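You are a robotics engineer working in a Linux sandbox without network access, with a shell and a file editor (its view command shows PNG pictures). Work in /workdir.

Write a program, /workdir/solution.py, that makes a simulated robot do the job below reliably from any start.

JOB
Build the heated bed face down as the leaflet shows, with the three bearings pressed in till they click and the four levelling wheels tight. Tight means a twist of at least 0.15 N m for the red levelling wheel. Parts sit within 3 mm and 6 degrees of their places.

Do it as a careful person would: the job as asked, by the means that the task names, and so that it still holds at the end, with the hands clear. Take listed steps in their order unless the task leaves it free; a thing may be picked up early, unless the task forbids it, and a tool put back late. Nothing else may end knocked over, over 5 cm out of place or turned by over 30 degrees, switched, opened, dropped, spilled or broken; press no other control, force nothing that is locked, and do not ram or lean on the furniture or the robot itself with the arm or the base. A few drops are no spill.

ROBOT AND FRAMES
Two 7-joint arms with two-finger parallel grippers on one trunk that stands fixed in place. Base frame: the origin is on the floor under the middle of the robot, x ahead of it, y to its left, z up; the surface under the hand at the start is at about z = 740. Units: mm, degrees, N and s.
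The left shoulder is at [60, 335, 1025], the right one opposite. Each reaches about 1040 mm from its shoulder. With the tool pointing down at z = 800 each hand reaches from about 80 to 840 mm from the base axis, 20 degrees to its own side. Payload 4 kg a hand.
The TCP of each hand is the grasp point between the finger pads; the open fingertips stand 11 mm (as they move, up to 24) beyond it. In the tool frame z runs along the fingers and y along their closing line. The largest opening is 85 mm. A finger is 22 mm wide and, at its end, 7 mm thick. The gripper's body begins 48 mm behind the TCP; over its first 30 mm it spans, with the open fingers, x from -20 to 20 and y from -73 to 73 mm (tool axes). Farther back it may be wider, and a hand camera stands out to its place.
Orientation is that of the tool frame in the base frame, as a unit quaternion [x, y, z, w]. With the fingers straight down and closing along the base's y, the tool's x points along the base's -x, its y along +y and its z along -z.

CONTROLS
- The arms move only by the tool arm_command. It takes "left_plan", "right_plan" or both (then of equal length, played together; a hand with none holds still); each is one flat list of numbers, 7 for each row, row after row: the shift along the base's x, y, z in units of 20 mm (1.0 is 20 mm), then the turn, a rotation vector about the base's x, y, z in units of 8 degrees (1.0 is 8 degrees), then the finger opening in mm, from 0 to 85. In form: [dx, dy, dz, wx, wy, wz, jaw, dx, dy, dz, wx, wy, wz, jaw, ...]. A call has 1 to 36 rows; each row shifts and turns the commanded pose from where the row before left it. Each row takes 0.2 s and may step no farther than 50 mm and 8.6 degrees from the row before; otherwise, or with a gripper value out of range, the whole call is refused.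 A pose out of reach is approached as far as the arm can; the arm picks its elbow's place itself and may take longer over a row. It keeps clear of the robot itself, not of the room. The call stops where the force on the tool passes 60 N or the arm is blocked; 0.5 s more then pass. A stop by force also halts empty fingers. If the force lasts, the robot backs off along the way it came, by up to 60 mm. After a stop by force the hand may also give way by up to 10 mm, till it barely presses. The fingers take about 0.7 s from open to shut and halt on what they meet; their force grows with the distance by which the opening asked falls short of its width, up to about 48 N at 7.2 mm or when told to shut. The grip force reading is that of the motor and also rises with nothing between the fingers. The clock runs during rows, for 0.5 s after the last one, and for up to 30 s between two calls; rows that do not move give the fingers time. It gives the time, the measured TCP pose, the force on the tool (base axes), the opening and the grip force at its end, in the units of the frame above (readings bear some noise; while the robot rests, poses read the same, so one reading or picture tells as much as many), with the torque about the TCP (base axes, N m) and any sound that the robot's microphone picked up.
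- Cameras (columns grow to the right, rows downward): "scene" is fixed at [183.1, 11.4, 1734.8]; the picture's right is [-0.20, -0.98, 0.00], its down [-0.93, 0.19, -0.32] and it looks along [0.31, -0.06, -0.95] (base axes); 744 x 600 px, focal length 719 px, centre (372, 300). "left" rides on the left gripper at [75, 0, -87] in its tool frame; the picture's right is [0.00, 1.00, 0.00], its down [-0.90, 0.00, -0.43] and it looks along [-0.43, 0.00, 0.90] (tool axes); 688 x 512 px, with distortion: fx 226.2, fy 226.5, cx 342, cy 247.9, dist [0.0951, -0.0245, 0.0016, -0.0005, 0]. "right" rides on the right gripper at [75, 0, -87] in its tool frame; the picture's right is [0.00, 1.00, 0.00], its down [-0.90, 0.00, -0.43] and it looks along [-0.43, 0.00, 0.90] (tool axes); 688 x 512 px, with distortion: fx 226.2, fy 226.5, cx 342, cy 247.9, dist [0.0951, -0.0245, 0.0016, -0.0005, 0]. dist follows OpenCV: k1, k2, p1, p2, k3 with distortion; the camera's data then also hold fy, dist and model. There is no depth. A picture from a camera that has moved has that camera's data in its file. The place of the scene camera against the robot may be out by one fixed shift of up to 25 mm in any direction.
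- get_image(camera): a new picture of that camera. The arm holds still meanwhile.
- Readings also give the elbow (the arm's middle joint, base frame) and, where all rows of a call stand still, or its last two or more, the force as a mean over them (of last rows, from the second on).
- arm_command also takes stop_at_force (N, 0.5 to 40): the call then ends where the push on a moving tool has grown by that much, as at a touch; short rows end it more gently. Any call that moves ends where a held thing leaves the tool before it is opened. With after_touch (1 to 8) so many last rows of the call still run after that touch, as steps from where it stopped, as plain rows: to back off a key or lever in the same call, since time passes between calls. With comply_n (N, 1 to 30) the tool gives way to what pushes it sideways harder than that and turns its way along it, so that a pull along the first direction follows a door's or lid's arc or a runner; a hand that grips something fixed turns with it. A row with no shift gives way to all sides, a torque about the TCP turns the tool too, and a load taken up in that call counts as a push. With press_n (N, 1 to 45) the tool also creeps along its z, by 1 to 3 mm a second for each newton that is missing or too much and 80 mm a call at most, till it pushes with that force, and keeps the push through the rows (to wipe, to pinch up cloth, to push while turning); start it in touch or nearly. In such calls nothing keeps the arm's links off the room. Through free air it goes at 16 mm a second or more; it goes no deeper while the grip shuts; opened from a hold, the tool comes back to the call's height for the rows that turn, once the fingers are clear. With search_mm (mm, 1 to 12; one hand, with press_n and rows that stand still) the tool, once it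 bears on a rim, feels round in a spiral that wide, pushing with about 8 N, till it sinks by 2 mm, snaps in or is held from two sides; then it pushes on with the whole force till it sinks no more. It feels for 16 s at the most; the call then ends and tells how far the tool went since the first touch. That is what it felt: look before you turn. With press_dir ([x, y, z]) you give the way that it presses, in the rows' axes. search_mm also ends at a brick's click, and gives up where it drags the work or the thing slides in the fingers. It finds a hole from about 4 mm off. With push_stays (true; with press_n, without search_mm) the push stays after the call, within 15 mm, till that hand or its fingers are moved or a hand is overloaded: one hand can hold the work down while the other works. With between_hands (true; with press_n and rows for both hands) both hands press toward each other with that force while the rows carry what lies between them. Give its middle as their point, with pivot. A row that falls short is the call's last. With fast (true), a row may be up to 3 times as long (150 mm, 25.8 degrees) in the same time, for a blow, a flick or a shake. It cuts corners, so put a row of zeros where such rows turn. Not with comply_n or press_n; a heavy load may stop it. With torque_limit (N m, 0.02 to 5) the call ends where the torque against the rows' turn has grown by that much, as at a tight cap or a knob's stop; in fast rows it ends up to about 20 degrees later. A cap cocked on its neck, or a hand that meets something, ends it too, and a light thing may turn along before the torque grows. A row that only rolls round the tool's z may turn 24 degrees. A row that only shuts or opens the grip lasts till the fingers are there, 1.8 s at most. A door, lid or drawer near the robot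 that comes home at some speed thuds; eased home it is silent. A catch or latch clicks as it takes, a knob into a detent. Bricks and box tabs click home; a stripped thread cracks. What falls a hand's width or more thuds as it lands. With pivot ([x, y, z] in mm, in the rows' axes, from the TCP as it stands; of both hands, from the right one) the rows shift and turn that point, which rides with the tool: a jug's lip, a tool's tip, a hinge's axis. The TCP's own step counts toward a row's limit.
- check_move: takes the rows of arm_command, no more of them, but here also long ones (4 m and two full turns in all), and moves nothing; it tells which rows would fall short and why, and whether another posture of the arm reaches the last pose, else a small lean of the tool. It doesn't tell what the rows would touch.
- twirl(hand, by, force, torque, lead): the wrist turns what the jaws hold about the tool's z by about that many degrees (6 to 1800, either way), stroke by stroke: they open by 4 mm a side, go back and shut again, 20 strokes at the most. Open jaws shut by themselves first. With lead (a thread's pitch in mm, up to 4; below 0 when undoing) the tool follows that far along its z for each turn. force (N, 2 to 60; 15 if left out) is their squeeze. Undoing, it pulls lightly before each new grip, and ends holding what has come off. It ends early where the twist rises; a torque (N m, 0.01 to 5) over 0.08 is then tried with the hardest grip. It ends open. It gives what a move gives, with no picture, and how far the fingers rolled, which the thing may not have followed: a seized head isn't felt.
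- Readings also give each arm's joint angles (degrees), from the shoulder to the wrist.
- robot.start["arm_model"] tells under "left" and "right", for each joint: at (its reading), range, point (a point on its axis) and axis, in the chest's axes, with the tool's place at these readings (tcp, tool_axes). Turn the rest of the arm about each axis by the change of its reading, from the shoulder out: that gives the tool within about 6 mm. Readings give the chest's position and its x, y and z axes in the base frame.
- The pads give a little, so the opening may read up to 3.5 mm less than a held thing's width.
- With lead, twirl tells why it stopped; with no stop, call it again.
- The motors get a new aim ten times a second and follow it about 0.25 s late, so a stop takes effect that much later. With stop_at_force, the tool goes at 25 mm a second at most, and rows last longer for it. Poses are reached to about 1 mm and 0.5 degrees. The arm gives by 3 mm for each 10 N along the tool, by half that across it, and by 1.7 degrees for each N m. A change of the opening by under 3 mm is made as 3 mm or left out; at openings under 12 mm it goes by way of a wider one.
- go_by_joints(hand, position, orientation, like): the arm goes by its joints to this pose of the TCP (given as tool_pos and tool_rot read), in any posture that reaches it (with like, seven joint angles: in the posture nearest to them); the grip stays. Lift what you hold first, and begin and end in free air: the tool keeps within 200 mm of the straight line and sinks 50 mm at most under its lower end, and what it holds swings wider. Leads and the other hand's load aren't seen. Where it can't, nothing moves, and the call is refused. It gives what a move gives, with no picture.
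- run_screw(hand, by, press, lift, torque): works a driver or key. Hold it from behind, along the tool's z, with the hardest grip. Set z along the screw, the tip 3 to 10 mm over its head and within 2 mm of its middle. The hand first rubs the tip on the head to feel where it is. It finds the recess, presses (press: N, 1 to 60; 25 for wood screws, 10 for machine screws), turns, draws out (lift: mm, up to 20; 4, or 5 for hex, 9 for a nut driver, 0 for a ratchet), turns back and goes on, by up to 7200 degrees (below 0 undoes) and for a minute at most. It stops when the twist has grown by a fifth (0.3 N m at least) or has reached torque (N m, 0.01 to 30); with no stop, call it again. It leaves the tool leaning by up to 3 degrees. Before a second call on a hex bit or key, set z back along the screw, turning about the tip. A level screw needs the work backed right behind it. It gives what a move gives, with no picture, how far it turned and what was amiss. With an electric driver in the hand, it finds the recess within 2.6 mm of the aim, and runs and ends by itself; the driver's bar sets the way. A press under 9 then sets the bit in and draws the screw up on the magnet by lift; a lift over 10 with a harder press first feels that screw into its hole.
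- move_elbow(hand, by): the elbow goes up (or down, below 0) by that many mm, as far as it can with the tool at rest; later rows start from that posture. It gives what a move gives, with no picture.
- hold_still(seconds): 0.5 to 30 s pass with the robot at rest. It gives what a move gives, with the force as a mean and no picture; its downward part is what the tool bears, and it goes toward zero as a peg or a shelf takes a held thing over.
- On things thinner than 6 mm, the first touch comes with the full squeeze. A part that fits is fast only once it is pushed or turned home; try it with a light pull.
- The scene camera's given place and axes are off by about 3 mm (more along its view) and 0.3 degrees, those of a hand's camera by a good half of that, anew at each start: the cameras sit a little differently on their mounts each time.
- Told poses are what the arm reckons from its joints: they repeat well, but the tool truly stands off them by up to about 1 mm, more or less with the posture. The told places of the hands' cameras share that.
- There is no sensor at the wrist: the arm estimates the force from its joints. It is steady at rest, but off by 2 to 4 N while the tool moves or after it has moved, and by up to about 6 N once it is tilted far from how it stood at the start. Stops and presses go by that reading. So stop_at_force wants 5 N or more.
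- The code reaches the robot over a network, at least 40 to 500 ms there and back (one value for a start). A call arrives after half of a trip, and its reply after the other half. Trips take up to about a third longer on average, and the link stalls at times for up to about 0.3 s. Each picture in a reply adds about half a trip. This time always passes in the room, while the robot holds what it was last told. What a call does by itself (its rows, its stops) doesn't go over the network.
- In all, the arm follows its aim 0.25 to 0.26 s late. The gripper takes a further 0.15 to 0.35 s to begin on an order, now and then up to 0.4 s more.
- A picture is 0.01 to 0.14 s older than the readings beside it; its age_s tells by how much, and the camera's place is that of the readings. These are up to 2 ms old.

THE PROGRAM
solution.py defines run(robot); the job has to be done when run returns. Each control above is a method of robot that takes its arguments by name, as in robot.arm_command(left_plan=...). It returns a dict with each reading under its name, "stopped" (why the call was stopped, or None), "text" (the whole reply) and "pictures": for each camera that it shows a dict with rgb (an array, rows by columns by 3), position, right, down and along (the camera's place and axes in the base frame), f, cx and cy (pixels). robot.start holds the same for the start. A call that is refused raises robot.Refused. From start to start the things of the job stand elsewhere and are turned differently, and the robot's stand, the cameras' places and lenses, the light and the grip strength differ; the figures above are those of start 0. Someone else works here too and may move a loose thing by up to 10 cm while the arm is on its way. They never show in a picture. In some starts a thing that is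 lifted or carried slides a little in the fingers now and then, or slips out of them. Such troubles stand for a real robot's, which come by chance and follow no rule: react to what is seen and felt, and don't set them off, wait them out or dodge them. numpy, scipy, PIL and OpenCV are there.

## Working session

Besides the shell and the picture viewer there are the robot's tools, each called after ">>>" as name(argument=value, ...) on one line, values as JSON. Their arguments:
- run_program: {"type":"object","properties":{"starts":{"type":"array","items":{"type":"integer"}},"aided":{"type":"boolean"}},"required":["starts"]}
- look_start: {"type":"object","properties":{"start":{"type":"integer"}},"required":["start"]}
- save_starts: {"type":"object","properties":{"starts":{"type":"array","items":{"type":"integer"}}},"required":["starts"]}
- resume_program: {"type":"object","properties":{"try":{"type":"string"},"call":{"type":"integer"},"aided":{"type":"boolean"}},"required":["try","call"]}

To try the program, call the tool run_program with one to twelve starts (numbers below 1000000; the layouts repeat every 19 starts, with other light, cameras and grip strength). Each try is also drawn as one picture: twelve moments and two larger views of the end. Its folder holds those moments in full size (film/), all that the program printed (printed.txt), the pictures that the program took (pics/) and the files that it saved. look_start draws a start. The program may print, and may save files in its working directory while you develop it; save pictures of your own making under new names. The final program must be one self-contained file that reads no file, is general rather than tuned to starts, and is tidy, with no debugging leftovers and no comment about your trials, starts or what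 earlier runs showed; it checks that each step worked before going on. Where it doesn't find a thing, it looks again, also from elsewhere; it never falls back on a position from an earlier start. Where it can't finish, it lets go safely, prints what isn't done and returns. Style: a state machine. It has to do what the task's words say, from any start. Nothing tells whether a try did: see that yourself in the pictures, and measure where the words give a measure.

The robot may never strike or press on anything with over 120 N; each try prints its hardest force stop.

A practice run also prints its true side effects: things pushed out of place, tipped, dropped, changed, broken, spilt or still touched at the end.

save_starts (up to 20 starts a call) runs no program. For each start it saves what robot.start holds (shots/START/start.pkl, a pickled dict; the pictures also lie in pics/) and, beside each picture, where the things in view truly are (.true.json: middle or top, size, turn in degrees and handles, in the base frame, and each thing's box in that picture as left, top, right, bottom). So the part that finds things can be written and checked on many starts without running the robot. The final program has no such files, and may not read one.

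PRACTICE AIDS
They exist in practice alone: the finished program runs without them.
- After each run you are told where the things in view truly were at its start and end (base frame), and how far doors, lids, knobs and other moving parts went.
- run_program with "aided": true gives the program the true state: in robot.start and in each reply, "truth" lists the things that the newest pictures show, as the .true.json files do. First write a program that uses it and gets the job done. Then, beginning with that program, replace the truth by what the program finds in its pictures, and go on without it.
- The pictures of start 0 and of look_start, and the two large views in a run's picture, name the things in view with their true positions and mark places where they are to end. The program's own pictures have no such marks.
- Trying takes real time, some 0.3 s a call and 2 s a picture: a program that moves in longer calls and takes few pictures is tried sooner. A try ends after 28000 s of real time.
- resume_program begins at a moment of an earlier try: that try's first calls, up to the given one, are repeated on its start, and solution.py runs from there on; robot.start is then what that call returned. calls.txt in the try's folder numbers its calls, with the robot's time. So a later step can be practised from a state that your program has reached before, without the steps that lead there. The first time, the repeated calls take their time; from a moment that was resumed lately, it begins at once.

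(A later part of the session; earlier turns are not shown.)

>>> run_program(starts=[127,128,129,130,131,132,133,134,135,136,137,138])

```text
start 127: the program ran to its end; ended at 1015 s after 643 calls; force stops 0; side effects: none; picture: runs/031_start127/film.png
truly, at the start (base frame, mm): heated bed plate middle [652.0, 42.0, 759.0], turned -86.0 degrees; cork pad middle [713.0, -148.0, 745.0], turned 98.0 degrees; cork pad middle [748.0, -263.0, 745.0], turned -85.0 degrees; cable bracket middle [479.0, 312.0, 748.0], turned -174.0 degrees; short spacer middle [469.0, -257.0, 747.0], turned 89.0 degrees; long spacer middle [527.0, 308.0, 749.0], turned -29.0 degrees; long spacer middle [539.0, 174.0, 749.0], turned 17.0 degrees; long spacer middle [530.0, -8.0, 749.0], turned 9.0 degrees; bed carriage middle [717.0, 299.0, 751.0], turned -11.0 degrees; red levelling wheel middle [604.0, -168.0, 747.0], turned 40.0 degrees; red levelling wheel middle [443.0, 162.0, 747.0], turned 54.0 degrees; red levelling wheel middle [481.0, -91.0, 747.0], turned 29.0 degrees; red levelling wheel middle [777.0, -6.0, 747.0], turned -153.0 degrees; linear bearing middle [586.0, 350.0, 752.0], turned -93.0 degrees; linear bearing middle [583.0, 300.0, 752.0], turned -93.0 degrees; linear bearing middle [580.0, 250.0, 752.0], turned -93.0 degrees
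truly, at the end (base frame, mm): heated bed plate middle [542.0, 15.0, 759.0], turned -107.0 degrees; cork pad middle [550.0, 43.0, 748.0], turned 74.0 degrees; cork pad middle [534.0, -13.0, 748.0], turned -106.0 degrees; cable bracket middle [634.0, 53.0, 749.0], turned -105.0 degrees; short spacer middle [619.0, 56.0, 754.0], turned 179.0 degrees; long spacer middle [583.0, -62.0, 752.0], turned 89.0 degrees; long spacer middle [465.0, -28.0, 752.0], turned -133.0 degrees; bed carriage middle [541.0, 15.0, 772.0], turned -107.0 degrees; red levelling wheel middle [500.0, 92.0, 772.0], turned 173.0 degrees; red levelling wheel middle [619.0, 56.0, 772.0], turned -174.0 degrees; red levelling wheel middle [464.0, -27.0, 773.0], turned 165.0 degrees; red levelling wheel middle [583.0, -63.0, 772.0], turned 97.0 degrees; linear bearing middle [572.0, 29.0, 775.0], turned 73.0 degrees; linear bearing middle [559.0, -15.0, 775.0], turned 73.0 degrees; linear bearing middle [516.0, 22.0, 775.0], turned 73.0 degrees; lane divider middle [550.0, -404.0, 773.0], turned -90.0 degrees
The heated bed is built.

start 128: the program ran to its end; ended at 1193 s after 672 calls; force stops 0; side effects: none; picture: runs/031_start128/film.png
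truly, at the start (base frame, mm): heated bed plate middle [627.0, -5.0, 759.0], turned -82.0 degrees; cork pad middle [782.0, -54.0, 745.0], turned -51.0 degrees; cork pad middle [831.0, -330.0, 745.0], turned 66.0 degrees; cable bracket middle [448.0, 36.0, 748.0], turned -158.0 degrees; short spacer middle [662.0, -118.0, 747.0], turned 144.0 degrees; long spacer middle [721.0, 106.0, 749.0], turned -149.0 degrees; long spacer middle [534.0, -167.0, 749.0], turned 171.0 degrees; long spacer middle [572.0, 124.0, 749.0], turned -147.0 degrees; bed carriage middle [700.0, 209.0, 751.0], turned 178.0 degrees; red levelling wheel middle [588.0, -157.0, 747.0], turned -175.0 degrees; red levelling wheel middle [490.0, -33.0, 747.0], turned 162.0 degrees; red levelling wheel middle [430.0, -222.0, 747.0], turned -170.0 degrees; red levelling wheel middle [511.0, -250.0, 747.0], turned 59.0 degrees; linear bearing middle [490.0, 245.0, 752.0], turned -86.0 degrees; linear bearing middle [494.0, 195.0, 752.0], turned -86.0 degrees; linear bearing middle [497.0, 146.0, 752.0], turned -86.0 degrees
truly, at the end (base frame, mm): heated bed plate middle [566.0, -12.0, 759.0], turned -92.0 degrees; cork pad middle [567.0, 17.0, 748.0], turned 89.0 degrees; cork pad middle [565.0, -42.0, 748.0], turned -91.0 degrees; cable bracket middle [646.0, 48.0, 749.0], turned -91.0 degrees; long spacer middle [626.0, -76.0, 752.0], turned -60.0 degrees; long spacer middle [501.0, -73.0, 752.0], turned -130.0 degrees; long spacer middle [505.0, 51.0, 752.0], turned -15.0 degrees; bed carriage middle [566.0, -13.0, 772.0], turned -92.0 degrees; red levelling wheel middle [626.0, -76.0, 772.0], turned 122.0 degrees; red levelling wheel middle [502.0, -73.0, 772.0], turned -50.0 degrees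; red levelling wheel middle [629.0, 48.0, 772.0], turned -28.0 degrees; red levelling wheel middle [505.0, 51.0, 772.0], turned -147.0 degrees; linear bearing middle [591.0, -36.0, 775.0], turned -92.0 degrees; linear bearing middle [592.0, 10.0, 775.0], turned -90.0 degrees; linear bearing middle [540.0, -12.0, 775.0], turned -92.0 degrees; cross screwdriver middle [654.0, 417.0, 841.0], turned 0.0 degrees
truly, parts that move: way bar (green end pushed in: it drives in; red: o slides from -5 (shut) to 5 (open) mm: 5 at the start, 5 to 5 on the way, 5 at the end
Setback: the bearing slipped out of the fingers
Setback: the levelling wheel slipped out of the fingers
The heated bed is built.

start 129: the program ran to its end; ended at 1071 s after 657 calls; force stops 0; side effects: none; picture: runs/031_start129/film.png
truly, at the start (base frame, mm): heated bed plate middle [666.0, 110.0, 759.0], turned 88.0 degrees; cork pad middle [704.0, -40.0, 745.0], turned -79.0 degrees; cork pad middle [700.0, -266.0, 745.0], turned -151.0 degrees; cable bracket middle [438.0, -10.0, 748.0], turned -168.0 degrees; short spacer middle [382.0, 195.0, 747.0], turned 76.0 degrees; long spacer middle [468.0, 75.0, 749.0], turned 127.0 degrees; long spacer middle [626.0, -87.0, 749.0], turned 35.0 degrees; long spacer middle [380.0, -74.0, 749.0], turned -156.0 degrees; bed carriage middle [603.0, 308.0, 751.0], turned -104.0 degrees; red levelling wheel middle [702.0, -131.0, 747.0], turned -92.0 degrees; red levelling wheel middle [399.0, -198.0, 747.0], turned -32.0 degrees; red levelling wheel middle [513.0, -6.0, 747.0], turned -139.0 degrees; red levelling wheel middle [539.0, -177.0, 747.0], turned -136.0 degrees; linear bearing middle [477.0, 296.0, 752.0],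 turned -90.0 degrees; linear bearing middle [477.0, 246.0, 752.0], turned -90.0 degrees; linear bearing middle [477.0, 196.0, 752.0], turned -90.0 degrees
truly, at the end (base frame, mm): heated bed plate middle [644.0, 95.0, 759.0], turned 78.0 degrees; cork pad middle [649.0, 124.0, 748.0], turned -101.0 degrees; cork pad middle [638.0, 66.0, 748.0], turned 78.0 degrees; cable bracket middle [554.0, 51.0, 749.0], turned 77.0 degrees; short spacer middle [571.0, 47.0, 754.0], turned 62.0 degrees; long spacer middle [693.0, 21.0, 752.0], turned 10.0 degrees; bed carriage middle [645.0, 94.0, 772.0], turned 78.0 degrees; red levelling wheel middle [692.0, 21.0, 772.0], turned -157.0 degrees; red levelling wheel middle [596.0, 168.0, 772.0], turned -148.0 degrees; red levelling wheel middle [718.0, 143.0, 772.0], turned 61.0 degrees; red levelling wheel middle [571.0, 47.0, 772.0], turned 35.0 degrees; linear bearing middle [624.0, 122.0, 775.0], turned -102.0 degrees; linear bearing middle [615.0, 77.0, 775.0], turned 78.0 degrees; linear bearing middle [670.0, 89.0, 775.0], turned -102.0 degrees; lane divider middle [500.0, -418.0, 773.0], turned -90.0 degrees; lane divider middle [500.0, -382.0, 773.0], turned -90.0 degrees
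Setback: the fingers did not close on the wheel
The heated bed is built.

start 130: the program ran to its end; ended at 1101 s after 694 calls; force stops 0; side effects: none; picture: runs/031_start130/film.png
truly, at the start (base frame, mm): heated bed plate middle [621.0, -6.0, 759.0], turned -88.0 degrees; cork pad middle [470.0, -7.0, 745.0], turned -103.0 degrees; cork pad middle [751.0, -238.0, 745.0], turned -158.0 degrees; cable bracket middle [451.0, 252.0, 748.0], turned -142.0 degrees; short spacer middle [604.0, -175.0, 747.0], turned 82.0 degrees; long spacer middle [773.0, 26.0, 749.0], turned -52.0 degrees; long spacer middle [461.0, 156.0, 749.0], turned 151.0 degrees; long spacer middle [671.0, -156.0, 749.0], turned -144.0 degrees; bed carriage middle [680.0, 183.0, 751.0], turned -18.0 degrees; red levelling wheel middle [460.0, -182.0, 747.0], turned 81.0 degrees; red levelling wheel middle [520.0, -297.0, 747.0], turned -50.0 degrees; red levelling wheel middle [437.0, -251.0, 747.0], turned 123.0 degrees; red levelling wheel middle [644.0, -245.0, 747.0], turned 0.0 degrees; linear bearing middle [547.0, 256.0, 752.0], turned -94.0 degrees; linear bearing middle [543.0, 206.0, 752.0], turned -94.0 degrees; linear bearing middle [540.0, 156.0, 752.0], turned -94.0 degrees
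truly, at the end (base frame, mm): heated bed plate middle [544.0, -5.0, 759.0], turned -76.0 degrees; cork pad middle [536.0, 24.0, 748.0], turned 104.0 degrees; cork pad middle [551.0, -33.0, 748.0], turned -76.0 degrees; cable bracket middle [605.0, 74.0, 749.0], turned -76.0 degrees; short spacer middle [590.0, 70.0, 754.0], turned -145.0 degrees; long spacer middle [619.0, -50.0, 752.0], turned -53.0 degrees; long spacer middle [468.0, 41.0, 752.0], turned 133.0 degrees; long spacer middle [498.0, -80.0, 752.0], turned 125.0 degrees; bed carriage middle [543.0, -5.0, 772.0], turned -76.0 degrees; red levelling wheel middle [619.0, -50.0, 772.0], turned 179.0 degrees; red levelling wheel middle [498.0, -80.0, 773.0], turned -73.0 degrees; red levelling wheel middle [589.0, 70.0, 772.0], turned -77.0 degrees; red levelling wheel middle [469.0, 41.0, 772.0], turned 149.0 degrees; linear bearing middle [574.0, -20.0, 775.0], turned -76.0 degrees; linear bearing middle [563.0, 24.0, 775.0], turned 104.0 degrees; linear bearing middle [518.0, -11.0, 775.0], turned 104.0 degrees
The heated bed is built.

start 131: the program ran to its end; ended at 1081 s after 661 calls; force stops 0; side effects: none; picture: runs/031_start131/film.png
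truly, at the start (base frame, mm): heated bed plate middle [578.0, 25.0, 759.0], turned -93.0 degrees; cork pad middle [647.0, -116.0, 745.0], turned -116.0 degrees; cork pad middle [733.0, -288.0, 745.0], turned -78.0 degrees; cable bracket middle [421.0, -145.0, 748.0], turned -178.0 degrees; short spacer middle [377.0, 190.0, 747.0], turned -126.0 degrees; long spacer middle [430.0, 26.0, 749.0], turned 133.0 degrees; long spacer middle [425.0, 249.0, 749.0], turned 2.0 degrees; long spacer middle [396.0, -12.0, 749.0], turned -100.0 degrees; bed carriage middle [677.0, 240.0, 751.0], turned -70.0 degrees; red levelling wheel middle [524.0, -277.0, 747.0], turned 155.0 degrees; red levelling wheel middle [634.0, -204.0, 747.0], turned -87.0 degrees; red levelling wheel middle [532.0, -175.0, 747.0], turned -48.0 degrees; red levelling wheel middle [735.0, -19.0, 747.0], turned -117.0 degrees; linear bearing middle [478.0, 298.0, 752.0], turned -67.0 degrees; linear bearing middle [498.0, 252.0, 752.0], turned -67.0 degrees; linear bearing middle [518.0, 206.0, 752.0], turned -67.0 degrees
truly, at the end (base frame, mm): heated bed plate middle [535.0, 22.0, 759.0], turned -96.0 degrees; cork pad middle [538.0, 53.0, 748.0], turned -96.0 degrees; cork pad middle [532.0, -8.0, 748.0], turned 84.0 degrees; cable bracket middle [619.0, 75.0, 749.0], turned -97.0 degrees; short spacer middle [604.0, 77.0, 754.0], turned 49.0 degrees; long spacer middle [480.0, 90.0, 752.0], turned -38.0 degrees; long spacer middle [590.0, -46.0, 752.0], turned 102.0 degrees; long spacer middle [467.0, -33.0, 752.0], turned -61.0 degrees; bed carriage middle [534.0, 22.0, 772.0], turned -96.0 degrees; red levelling wheel middle [590.0, -46.0, 772.0], turned 164.0 degrees; red levelling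 wheel middle [480.0, 91.0, 772.0], turned 34.0 degrees; red levelling wheel middle [603.0, 77.0, 772.0], turned -89.0 degrees; red levelling wheel middle [466.0, -33.0, 773.0], turned 91.0 degrees; linear bearing middle [563.0, 42.0, 775.0], turned -96.0 degrees; linear bearing middle [558.0, -4.0, 775.0], turned 84.0 degrees; linear bearing middle [509.0, 25.0, 775.0], turned 84.0 degrees
The heated bed is built.

start 132: the program ran to its end; ended at 1098 s after 634 calls; force stops 0; side effects: none; picture: runs/031_start132/film.png
truly, at the start (base frame, mm): heated bed plate middle [678.0, 45.0, 759.0], turned -85.0 degrees; cork pad middle [632.0, -134.0, 745.0], turned -109.0 degrees; cork pad middle [795.0, -230.0, 745.0], turned 139.0 degrees; cable bracket middle [431.0, -211.0, 748.0], turned -149.0 degrees; short spacer middle [643.0, 157.0, 747.0], turned 78.0 degrees; long spacer middle [472.0, -286.0, 749.0], turned -55.0 degrees; long spacer middle [496.0, -72.0, 749.0], turned -56.0 degrees; long spacer middle [535.0, 237.0, 749.0], turned 4.0 degrees; bed carriage middle [697.0, 311.0, 751.0], turned -24.0 degrees; red levelling wheel middle [540.0, -199.0, 747.0], turned 78.0 degrees; red levelling wheel middle [657.0, -252.0, 747.0], turned -48.0 degrees; red levelling wheel middle [555.0, -47.0, 747.0], turned 99.0 degrees; red levelling wheel middle [480.0, 63.0, 747.0], turned 83.0 degrees; linear bearing middle [483.0, 246.0, 752.0], turned -107.0 degrees; linear bearing middle [468.0, 198.0, 752.0], turned -107.0 degrees; linear bearing middle [453.0, 151.0, 752.0], turned -107.0 degrees
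truly, at the end (base frame, mm): heated bed plate middle [589.0, 51.0, 759.0], turned -100.0 degrees; cork pad middle [595.0, 80.0, 748.0], turned -100.0 degrees; cork pad middle [585.0, 21.0, 748.0], turned -100.0 degrees; cable bracket middle [678.0, 98.0, 749.0], turned -100.0 degrees; short spacer middle [662.0, 101.0, 754.0], turned 39.0 degrees; long spacer middle [640.0, -21.0, 752.0], turned -5.0 degrees; long spacer middle [518.0, 0.0, 752.0], turned 48.0 degrees; long spacer middle [539.0, 123.0, 752.0], turned -33.0 degrees; bed carriage middle [589.0, 51.0, 772.0], turned -100.0 degrees; red levelling wheel middle [517.0, 1.0, 773.0], turned -45.0 degrees; red levelling wheel middle [639.0, -21.0, 772.0], turned -27.0 degrees; red levelling wheel middle [661.0, 101.0, 772.0], turned 59.0 degrees; red levelling wheel middle [539.0, 123.0, 772.0], turned 116.0 degrees; linear bearing middle [618.0, 69.0, 775.0], turned 79.0 degrees; linear bearing middle [610.0, 24.0, 775.0], turned 80.0 degrees; linear bearing middle [563.0, 56.0, 775.0], turned -100.0 degrees
truly, parts that move: way bar (green end pushed in: it drives in; red: o slides from -5 (shut) to 5 (open) mm: 5 at the start, 5 to 5 on the way, 5 at the end
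The heated bed is built.

start 133: the program ran to its end; ended at 1044 s after 666 calls; force stops 0; side effects: none; picture: runs/031_start133/film.png
truly, at the start (base frame, mm): heated bed plate middle [632.0, 15.0, 759.0], turned -112.0 degrees; cork pad middle [570.0, -242.0, 745.0], turned 49.0 degrees; cork pad middle [805.0, -268.0, 745.0], turned 143.0 degrees; cable bracket middle [499.0, -70.0, 748.0], turned 171.0 degrees; short spacer middle [453.0, -9.0, 747.0], turned -177.0 degrees; long spacer middle [664.0, -142.0, 749.0], turned -121.0 degrees; long spacer middle [364.0, -247.0, 749.0], turned 2.0 degrees; long spacer middle [612.0, -109.0, 749.0], turned 61.0 degrees; bed carriage middle [606.0, 207.0, 751.0], turned 88.0 degrees; red levelling wheel middle [409.0, -84.0, 747.0], turned 78.0 degrees; red levelling wheel middle [475.0, -330.0, 747.0], turned 110.0 degrees; red levelling wheel middle [683.0, -407.0, 747.0], turned -4.0 degrees; red levelling wheel middle [425.0, -190.0, 747.0], turned 56.0 degrees; linear bearing middle [477.0, 226.0, 752.0], turned -98.0 degrees; linear bearing middle [470.0, 177.0, 752.0], turned -98.0 degrees; linear bearing middle [463.0, 127.0, 752.0], turned -98.0 degrees
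truly, at the end (base frame, mm): heated bed plate middle [535.0, 1.0, 759.0], turned -118.0 degrees; cork pad middle [549.0, 27.0, 748.0], turned 62.0 degrees; cork pad middle [521.0, -25.0, 748.0], turned 62.0 degrees; cable bracket middle [634.0, 19.0, 749.0], turned -118.0 degrees; short spacer middle [619.0, 26.0, 754.0], turned -70.0 degrees; long spacer middle [510.0, 85.0, 752.0], turned 106.0 degrees; long spacer middle [560.0, -83.0, 752.0], turned 107.0 degrees; long spacer middle [451.0, -24.0, 752.0], turned 148.0 degrees; bed carriage middle [536.0, 1.0, 772.0], turned -118.0 degrees; red levelling wheel middle [451.0, -24.0, 772.0], turned 91.0 degrees; red levelling wheel middle [560.0, -83.0, 772.0], turned 84.0 degrees; red levelling wheel middle [510.0, 85.0, 772.0], turned -180.0 degrees; red levelling wheel middle [619.0, 26.0, 772.0], turned -155.0 degrees; linear bearing middle [569.0, 9.0, 775.0], turned -118.0 degrees; linear bearing middle [547.0, -32.0, 775.0], turned 62.0 degrees; linear bearing middle [513.0, 13.0, 775.0], turned -118.0 degrees
Setback: the long spacer is not between the fingers
The heated bed is built.

start 134: the program ran to its end; ended at 1223 s after 700 calls; force stops 0; side effects: none; picture: runs/031_start134/film.png
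truly, at the start (base frame, mm): heated bed plate middle [677.0, -22.0, 759.0], turned 54.0 degrees; cork pad middle [724.0, -208.0, 745.0], turned 155.0 degrees; cork pad middle [746.0, -339.0, 745.0], turned 29.0 degrees; cable bracket middle [487.0, -166.0, 748.0], turned 131.0 degrees; short spacer middle [435.0, -24.0, 747.0], turned 160.0 degrees; long spacer middle [415.0, -192.0, 749.0], turned 78.0 degrees; long spacer middle [437.0, 88.0, 749.0], turned -162.0 degrees; long spacer middle [579.0, -203.0, 749.0], turned -68.0 degrees; bed carriage middle [687.0, 195.0, 751.0], turned -170.0 degrees; red levelling wheel middle [517.0, -79.0, 747.0], turned 31.0 degrees; red levelling wheel middle [526.0, -265.0, 747.0], turned -141.0 degrees; red levelling wheel middle [453.0, -327.0, 747.0], turned -85.0 degrees; red levelling wheel middle [419.0, 37.0, 747.0], turned 2.0 degrees; linear bearing middle [465.0, 242.0, 752.0], turned -82.0 degrees; linear bearing middle [472.0, 192.0, 752.0], turned -82.0 degrees; linear bearing middle [479.0, 143.0, 752.0], turned -82.0 degrees
truly, at the end (base frame, mm): heated bed plate middle [576.0, -37.0, 759.0], turned 55.0 degrees; cork pad middle [559.0, -61.0, 748.0], turned -126.0 degrees; cork pad middle [593.0, -14.0, 748.0], turned -125.0 degrees; cable bracket middle [476.0, -43.0, 749.0], turned 55.0 degrees; short spacer middle [489.0, -52.0, 754.0], turned 140.0 degrees; long spacer middle [662.0, -23.0, 752.0], turned -93.0 degrees; long spacer middle [591.0, -124.0, 752.0], turned -106.0 degrees; long spacer middle [562.0, 49.0, 752.0], turned -117.0 degrees; bed carriage middle [577.0, -38.0, 772.0], turned 55.0 degrees; red levelling wheel middle [591.0, -124.0, 772.0], turned 171.0 degrees; red levelling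 wheel middle [561.0, 49.0, 772.0], turned -39.0 degrees; red levelling wheel middle [663.0, -22.0, 773.0], turned 35.0 degrees; red levelling wheel middle [490.0, -52.0, 772.0], turned -62.0 degrees; linear bearing middle [598.0, -53.0, 775.0], turned -125.0 degrees; linear bearing middle [542.0, -41.0, 775.0], turned -125.0 degrees; linear bearing middle [569.0, -4.0, 775.0], turned -125.0 degrees
The heated bed is built.

start 135: the program ran to its end; ended at 1082 s after 694 calls; force stops 0; side effects: none; picture: runs/031_start135/film.png
truly, at the start (base frame, mm): heated bed plate middle [640.0, -73.0, 759.0], turned -95.0 degrees; cork pad middle [669.0, -238.0, 745.0], turned -146.0 degrees; cork pad middle [794.0, -324.0, 745.0], turned -87.0 degrees; cable bracket middle [436.0, 69.0, 748.0], turned -49.0 degrees; short spacer middle [775.0, -32.0, 747.0], turned -82.0 degrees; long spacer middle [612.0, -360.0, 749.0], turned 97.0 degrees; long spacer middle [418.0, -126.0, 749.0], turned -110.0 degrees; long spacer middle [419.0, -286.0, 749.0], turned -145.0 degrees; bed carriage middle [689.0, 125.0, 751.0], turned -28.0 degrees; red levelling wheel middle [556.0, -250.0, 747.0], turned -47.0 degrees; red levelling wheel middle [726.0, -400.0, 747.0], turned 18.0 degrees; red levelling wheel middle [509.0, -164.0, 747.0], turned -152.0 degrees; red levelling wheel middle [485.0, -16.0, 747.0], turned 83.0 degrees; linear bearing middle [538.0, 151.0, 752.0], turned -97.0 degrees; linear bearing middle [532.0, 102.0, 752.0], turned -97.0 degrees; linear bearing middle [525.0, 52.0, 752.0], turned -97.0 degrees
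truly, at the end (base frame, mm): heated bed plate middle [562.0, -79.0, 759.0], turned -104.0 degrees; cork pad middle [570.0, -50.0, 748.0], turned 76.0 degrees; cork pad middle [555.0, -107.0, 748.0], turned -104.0 degrees; cable bracket middle [653.0, -38.0, 749.0], turned -105.0 degrees; short spacer middle [637.0, -34.0, 754.0], turned -112.0 degrees; long spacer middle [607.0, -154.0, 752.0], turned 129.0 degrees; long spacer middle [516.0, -4.0, 752.0], turned -170.0 degrees; long spacer middle [486.0, -125.0, 752.0], turned -114.0 degrees; bed carriage middle [561.0, -79.0, 772.0], turned -104.0 degrees; red levelling wheel middle [607.0, -154.0, 772.0], turned -113.0 degrees; red levelling wheel middle [637.0, -33.0, 772.0], turned 47.0 degrees; red levelling wheel middle [516.0, -4.0, 772.0], turned -82.0 degrees; red levelling wheel middle [487.0, -124.0, 773.0], turned 17.0 degrees; linear bearing middle [536.0, -73.0, 775.0], turned 76.0 degrees; linear bearing middle [581.0, -108.0, 775.0], turned -104.0 degrees; linear bearing middle [592.0, -63.0, 775.0], turned 76.0 degrees
Setback: the bearing slipped out of the fingers
The heated bed is built.

start 136: the program ran to its end; ended at 1173 s after 680 calls; force stops 0; side effects: none; picture: runs/031_start136/film.png
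truly, at the start (base frame, mm): heated bed plate middle [656.0, 79.0, 759.0], turned 161.0 degrees; cork pad middle [663.0, -148.0, 745.0], turned -93.0 degrees; cork pad middle [729.0, -214.0, 745.0], turned -97.0 degrees; cable bracket middle [423.0, 4.0, 748.0], turned 162.0 degrees; short spacer middle [732.0, -46.0, 747.0], turned -4.0 degrees; long spacer middle [627.0, -86.0, 749.0], turned -53.0 degrees; long spacer middle [437.0, -109.0, 749.0], turned 166.0 degrees; long spacer middle [498.0, -208.0, 749.0], turned 63.0 degrees; bed carriage middle [662.0, 307.0, 751.0], turned 33.0 degrees; red levelling wheel middle [633.0, -301.0, 747.0], turned -131.0 degrees; red levelling wheel middle [553.0, -62.0, 747.0], turned -52.0 degrees; red levelling wheel middle [473.0, 101.0, 747.0], turned -150.0 degrees; red levelling wheel middle [399.0, -158.0, 747.0], turned -89.0 degrees; linear bearing middle [448.0, 292.0, 752.0], turned -91.0 degrees; linear bearing middle [448.0, 242.0, 752.0], turned -91.0 degrees; linear bearing middle [447.0, 192.0, 752.0], turned -91.0 degrees
truly, at the end (base frame, mm): heated bed plate middle [579.0, 67.0, 759.0], turned 159.0 degrees; cork pad middle [608.0, 56.0, 748.0], turned 159.0 degrees; cork pad middle [553.0, 78.0, 748.0], turned 159.0 degrees; cable bracket middle [608.0, -29.0, 749.0], turned 160.0 degrees; short spacer middle [615.0, -14.0, 754.0], turned -117.0 degrees; long spacer middle [544.0, 147.0, 752.0], turned 92.0 degrees; long spacer middle [660.0, 102.0, 752.0], turned 132.0 degrees; long spacer middle [499.0, 31.0, 752.0], turned -125.0 degrees; bed carriage middle [580.0, 67.0, 772.0], turned 159.0 degrees; red levelling wheel middle [499.0, 32.0, 772.0], turned 129.0 degrees; red levelling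 wheel middle [544.0, 147.0, 772.0], turned -18.0 degrees; red levelling wheel middle [660.0, 102.0, 772.0], turned -60.0 degrees; red levelling wheel middle [614.0, -14.0, 772.0], turned -44.0 degrees; linear bearing middle [592.0, 34.0, 775.0], turned -21.0 degrees; linear bearing middle [549.0, 51.0, 775.0], turned -21.0 degrees; linear bearing middle [589.0, 91.0, 775.0], turned 159.0 degrees
Setback: the cork pad slipped out of the fingers
The heated bed is built.

start 137: the program ran to its end; ended at 1254 s after 639 calls; force stops 0; side effects: none; picture: runs/031_start137/film.png
truly, at the start (base frame, mm): heated bed plate middle [585.0, -94.0, 759.0], turned -156.0 degrees; cork pad middle [416.0, 16.0, 745.0], turned 83.0 degrees; cork pad middle [743.0, -308.0, 745.0], turned 40.0 degrees; cable bracket middle [528.0, 78.0, 748.0], turned 177.0 degrees; short spacer middle [605.0, 46.0, 747.0], turned 85.0 degrees; long spacer middle [423.0, -212.0, 749.0], turned -8.0 degrees; long spacer middle [376.0, -232.0, 749.0], turned -104.0 degrees; long spacer middle [644.0, 89.0, 749.0], turned -95.0 degrees; bed carriage middle [665.0, 207.0, 751.0], turned -177.0 degrees; red levelling wheel middle [524.0, -251.0, 747.0], turned 159.0 degrees; red levelling wheel middle [433.0, -271.0, 747.0], turned -90.0 degrees; red levelling wheel middle [619.0, -363.0, 747.0], turned -126.0 degrees; red levelling wheel middle [535.0, -342.0, 747.0], turned 87.0 degrees; linear bearing middle [427.0, 242.0, 752.0], turned -79.0 degrees; linear bearing middle [436.0, 192.0, 752.0], turned -79.0 degrees; linear bearing middle [445.0, 143.0, 752.0], turned -79.0 degrees
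truly, at the end (base frame, mm): heated bed plate middle [593.0, -100.0, 759.0], turned -159.0 degrees; cork pad middle [566.0, -108.0, 748.0], turned 21.0 degrees; cork pad middle [621.0, -89.0, 748.0], turned 21.0 degrees; cable bracket middle [679.0, -151.0, 749.0], turned -161.0 degrees; short spacer middle [673.0, -136.0, 754.0], turned 43.0 degrees; long spacer middle [557.0, -179.0, 752.0], turned 11.0 degrees; long spacer middle [513.0, -63.0, 752.0], turned -130.0 degrees; long spacer middle [629.0, -20.0, 752.0], turned -59.0 degrees; bed carriage middle [594.0, -99.0, 772.0], turned -159.0 degrees; red levelling wheel middle [673.0, -136.0, 772.0], turned 99.0 degrees; red levelling wheel middle [557.0, -180.0, 772.0], turned -116.0 degrees; red levelling wheel middle [513.0, -64.0, 773.0], turned 105.0 degrees; red levelling wheel middle [629.0, -20.0, 772.0], turned -155.0 degrees; linear bearing middle [581.0, -132.0, 775.0], turned 21.0 degrees; linear bearing middle [624.0, -115.0, 775.0], turned 21.0 degrees; linear bearing middle [585.0, -75.0, 775.0], turned -159.0 degrees
Setback: the carriage slipped out of the fingers
The heated bed is built.

start 138: the program ran to its end; ended at 1118 s after 560 calls; force stops 0; side effects: pb spacer1 on the floor; picture: runs/031_start138/film.png
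truly, at the start (base frame, mm): heated bed plate middle [708.0, -30.0, 759.0], turned -1.0 degrees; cork pad middle [838.0, -285.0, 745.0], turned 179.0 degrees; cork pad middle [744.0, -376.0, 745.0], turned 163.0 degrees; cable bracket middle [564.0, -201.0, 748.0], turned 108.0 degrees; short spacer middle [844.0, -47.0, 747.0], turned -67.0 degrees; long spacer middle [526.0, -92.0, 749.0], turned 111.0 degrees; long spacer middle [581.0, -76.0, 749.0], turned -110.0 degrees; long spacer middle [555.0, -29.0, 749.0], turned -164.0 degrees; bed carriage middle [695.0, 157.0, 751.0], turned -109.0 degrees; red levelling wheel middle [643.0, -201.0, 747.0], turned -128.0 degrees; red levelling wheel middle [726.0, -244.0, 747.0], turned -30.0 degrees; red levelling wheel middle [466.0, -295.0, 747.0], turned 34.0 degrees; red levelling wheel middle [541.0, -314.0, 747.0], turned 135.0 degrees; linear bearing middle [520.0, 197.0, 752.0], turned -71.0 degrees; linear bearing middle [536.0, 150.0, 752.0], turned -71.0 degrees; linear bearing middle [552.0, 102.0, 752.0], turned -71.0 degrees
truly, at the end (base frame, mm): heated bed plate middle [585.0, -71.0, 759.0], turned -11.0 degrees; cork pad middle [615.0, -76.0, 748.0], turned 169.0 degrees; cork pad middle [555.0, -64.0, 748.0], turned 169.0 degrees; cable bracket middle [540.0, 17.0, 749.0], turned -11.0 degrees; short spacer middle [844.0, -47.0, 747.0], turned -67.0 degrees; long spacer middle [262.0, -72.0, 7.0], turned -21.0 degrees; long spacer middle [634.0, -144.0, 752.0], turned 116.0 degrees; long spacer middle [513.0, -120.0, 752.0], turned 55.0 degrees; bed carriage middle [695.0, 157.0, 751.0], turned -109.0 degrees; red levelling wheel middle [643.0, -201.0, 747.0], turned -128.0 degrees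; red levelling wheel middle [726.0, -244.0, 747.0], turned -30.0 degrees; red levelling wheel middle [466.0, -295.0, 747.0], turned 34.0 degrees; red levelling wheel middle [541.0, -314.0, 747.0], turned 135.0 degrees; linear bearing middle [520.0, 197.0, 752.0], turned -71.0 degrees; linear bearing middle [536.0, 150.0, 752.0], turned -71.0 degrees; linear bearing middle [552.0, 102.0, 752.0], turned -71.0 degrees
Setback: the long spacer is not where it was
Not done: a long spacer is not fitted; a short spacer is not fitted; a carriage is not fitted; a bearing is not fitted; a bearing is not fitted; a bearing is not fitted; a levelling wheel is not fitted; a levelling wheel is not fitted; a levelling wheel is not fitted; a levelling wheel is not fitted; a wheel is not tight; a wheel is not tight; a wheel is not tight; a wheel is not tight
```

```bash
cd /workdir/runs && grep -E '^(==|PICK|PUT|ROOM|DRAG|SETBACK|MOVED|FIT|LOCATE)|found|spot cost|down|stray|heard' 031_start138/dbg.txt | cut -c1-150 | head -64; echo; grep -B8 -A3 SETBACK 031_start129/dbg.txt | cut -c1-220
```

```text
== start call 0 t=0
== survey call 4 t=5.9
== make_room call 13 t=19.5
ROOM [708.13 -36.21 740.  ] [590. -60. 740.] ['long spacer', 'long spacer', 'long spacer']
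PICK long spacer right [556.39 -35.68 740.  ] lean [ 0.  0. -0.] grasp 0 0 0 0
  found long spacer [556.  -32.9 740. ] shift [-0.39  2.79 -0.  ] yaw 0.0
  spot cost 3.2475772423566385
PUT DOWN long spacer [469.76 -29.3  769.79] 0.3437726457319741 [-0.12  0.23  0.  ]
  down [-0.3  0.  -0.3] [12.2, 54.7, -41.9, 91.7, 44.0, 51.6, 109.6]
== make_room call 25 t=44.5
ROOM [708.13 -36.21 740.  ] [590. -60. 740.] ['long spacer', 'long spacer']
PICK long spacer right [528.03 -94.27 740.  ] lean [-0.  0.  0.] grasp 0 0 0 0
  stray long spacer [469.7 -30.  740. ] -> [470.94 -34.42 740.  ] 0.957983193277311
  found long spacer [527.38 -95.29 740.  ] shift [-0.65 -1.02 -0.  ] yaw -0.0
  spot cost 3.4149009112280746
PUT DOWN long spacer [430.12 -39.69 769.7 ] -0.11459103664452641 [ 0.    0.11 -0.  ]
  down [ 0.38  0.11 -0.1 ] [13.0, 51.1, -40.7, 99.8, 44.3, 46.5, 104.7]
  #36 t=61.0 arm_command {} r [431.2, -39.5, 769.5] F [0.1, -0.4, 1.8] T [-0.07, 0.13, 0.14] w 28.4 | heard: thud, thud, thud, thud
  #37 t=62.2 arm_command {} r [431.2, -39.8, 822.6] F [1.6, -1.3, -0.1] T [-0.03, 0.33, -0.08] w 28.4 | heard: thud, thud, thud, thud
== make_room call 37 t=62.2
ROOM [708.13 -36.21 740.  ] [590. -60. 740.] ['long spacer']
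PICK long spacer right [581.64 -80.05 740.  ] lean [-0. -0.  0.] grasp 0 0 0 0
  found long spacer [582.47 -79.8  740.  ] shift [ 0.83  0.25 -0.  ] yaw 0.0
  spot cost 3.766033165060387
PUT DOWN long spacer [459.43  29.68 769.6 ] -0.11459712317783044 [-0.11  0.23  0.  ]
  down [ 0.27  0.2  -0.1 ] [19.8, 56.8, -41.0, 85.0, 42.4, 54.5, 106.8]
== make_room call 49 t=81.5
ROOM [708.13 -36.21 740.  ] [590. -60. 740.] []
DRAG right [-62. -62.   0.] [645.46 -97.54 772.82] -149.99999999999997 to [590. -60. 740.]
== make_room call 58 t=99.7
ROOM [597.1  -65.92 740.  ] [580. -70. 740.] []
DRAG right [-62. -62.   0.] [ 526.24 -117.57  772.82] -149.99999999999997 to [580. -70. 740.]
== make_room call 67 t=110.5
ROOM [580.91 -68.84 740.  ] [580.91 -68.84 740.  ] []
== calibrate_cameras call 67 t=110.5
== lay_pads call 89 t=154.4
PICK cork pad right [ 744.82 -378.72  740.  ] lean [ 0.  0. -0.] grasp 90 0 0 0
  found cork pad [ 743.62 -375.79  740.  ] shift [-1.2   2.93 -0.  ] yaw 163.3
FIT cork pad [-30.   0.   3.] right
== lay_pads call 107 t=189.9
PICK cork pad right [ 838.12 -288.88  740.  ] lean [-0.  0.  0.] grasp -90 30 -30 -28
  found cork pad [ 838.28 -285.65  740.  ] shift [0.16 3.23 0.  ] yaw -1.3
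  spot cost 1.209042564628055
PUT DOWN cork pad [ 656.37 -279.52  771.12] -118.00135186340299 [ 26.5  -14.28   0.  ]
  down [-0.14 -1.17  0.5 ] [-29.5, 58.6, -35.7, 87.7, 2.1, 29.9, 71.8]
== lay_pads call 120 t=212.8
PICK cork pad right [ 659.79 -301.1   740.  ] lean [ 0.  0. -0.] grasp -90 0 0 0
  found cork pad [ 648.69 -302.38  740.  ] shift [-11.09  -1.28  -0.  ] yaw -19.7
MOVED cork pad
== empty_hands call 122 t=216.5
== retrieve call 122 t=216.5
== lay_pads call 122 t=216.5
PICK cork pad right [ 648.69 -302.38  740.  ] lean [ 0. -0.  0.] grasp -90 0 0 0
  found cork pad [ 648.73 -302.23  740.  ] shift [ 0.04  0.15 -0.  ] yaw -19.6
FIT cork pad [30.  0.  3.] right
== lay_pads call 139 t=235.3
== hang_bracket call 139 t=235.3
PICK cable bracket right [ 579.35 -196.84  740.  ] lean [ 0. -0.  0.] grasp 90 0 0 0
  found cable bracket [ 579.16 -196.85  740.  ] shift [-0.19 -0.01  0.  ] yaw 107.9
FIT cable bracket [-62.  62.   0.] right
== hang_bracket call 159 t=261.8
== stack_spacers call 159 t=261.8
PICK long spacer right [460.33  30.2  740.  ] lean [0. 0. 0.] grasp 75 0 0 0
  found long spacer [458.15  29.36 740.  ] shift [-2.17 -0.84 -0.  ] yaw 0.1

  #579 t=916.5 arm_command {'torque_limit': 0.3} l [655.7, 132.8, 793.3] F [-3.1, -1.3, 0.0] T [0.36, -0.16, -0.08] w 42.0 | 
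  stroke 319 [-3.1 -1.3  0. ] -0.08
  #584 t=932.1 arm_command {'torque_limit': 0.3} l [656.0, 133.1, 793.5] F [-1.5, 0.8, -0.8] T [0.34, -0.29, -0.11] w 40.4 | 
  stroke 319 [-1.5  0.8 -0.8] -0.11
  #592 t=948.5 arm_command {'torque_limit': 0.3} l [656.4, 133.5, 793.2] F [-0.4, 2.6, 1.3] T [0.17, -0.37, 0.05] w 41.6 | 
  stroke 319 [-0.4  2.6  1.3] 0.05
  #600 t=964.2 arm_command {'torque_limit': 0.3} l [662.1, 144.9, 795.1] F [0.1, 5.7, 2.1] T [0.22, -0.23, 0.06] w 34.4 | stopped in row 10 (left hand): the torque grew by the amount asked; the commanded pose is now the 
  stroke 210 [0.1 5.7 2.1] 0.06
SETBACK the fingers did not close on the wheel
== recover call 607 t=975.3
== look_again call 611 t=987.3
  #615 look left
```

```bash
cd /workdir/dev; ls; wc -l p*.py; cat mk.sh; ls /workdir/runs | tail -15
```

```text
ed.py
inhand.py
lay.py
lib.py
lint.py
mk.sh
old
p0_head.py
p1_geo.py
p2_parts.py
p3_see.py
p4_arm.py
p5_bench.py
p6_plan.py
p7_hands.py
p8_job.py
rv.sh
slides.py
slides2.py
t10.py
t11.py
t12.py
t13.py
t14.py
t15.py
t16.py
t17.py
t18.py
t19.py
t2.py
t20.py
t21.py
t22.py
t23.py
t24.py
t25.py
t26.py
t27.py
t3.py
t4.py
t5.py
t6.py
t7.py
t8.py
t9.py
top.py
tr.py
x1.py
x_few.py
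x_log.py
x_res.py
x_sab.py
x_sab2.py
    12 p0_head.py
   144 p1_geo.py
   140 p2_parts.py
   506 p3_see.py
   143 p4_arm.py
   248 p5_bench.py
   194 p6_plan.py
   544 p7_hands.py
   230 p8_job.py
  2161 total
#!/bin/bash
# mk.sh [extra files]: debug build.  mk.sh final: clean build.
cd /workdir/dev
if [ "$1" = final ]; then cat p[0-9]_*.py | grep -v 'dbg(' > ../solution.py
else cat p[0-9]_*.py x_log.py "$@" > ../solution.py; fi
python3 -m py_compile ../solution.py; python3 -m pyflakes ../solution.py 2>/dev/null; date
029_start123
030_start123
030_start43
031_start127
031_start128
031_start129
031_start130
031_start131
031_start132
031_start133
031_start134
031_start135
031_start136
031_start137
031_start138
```

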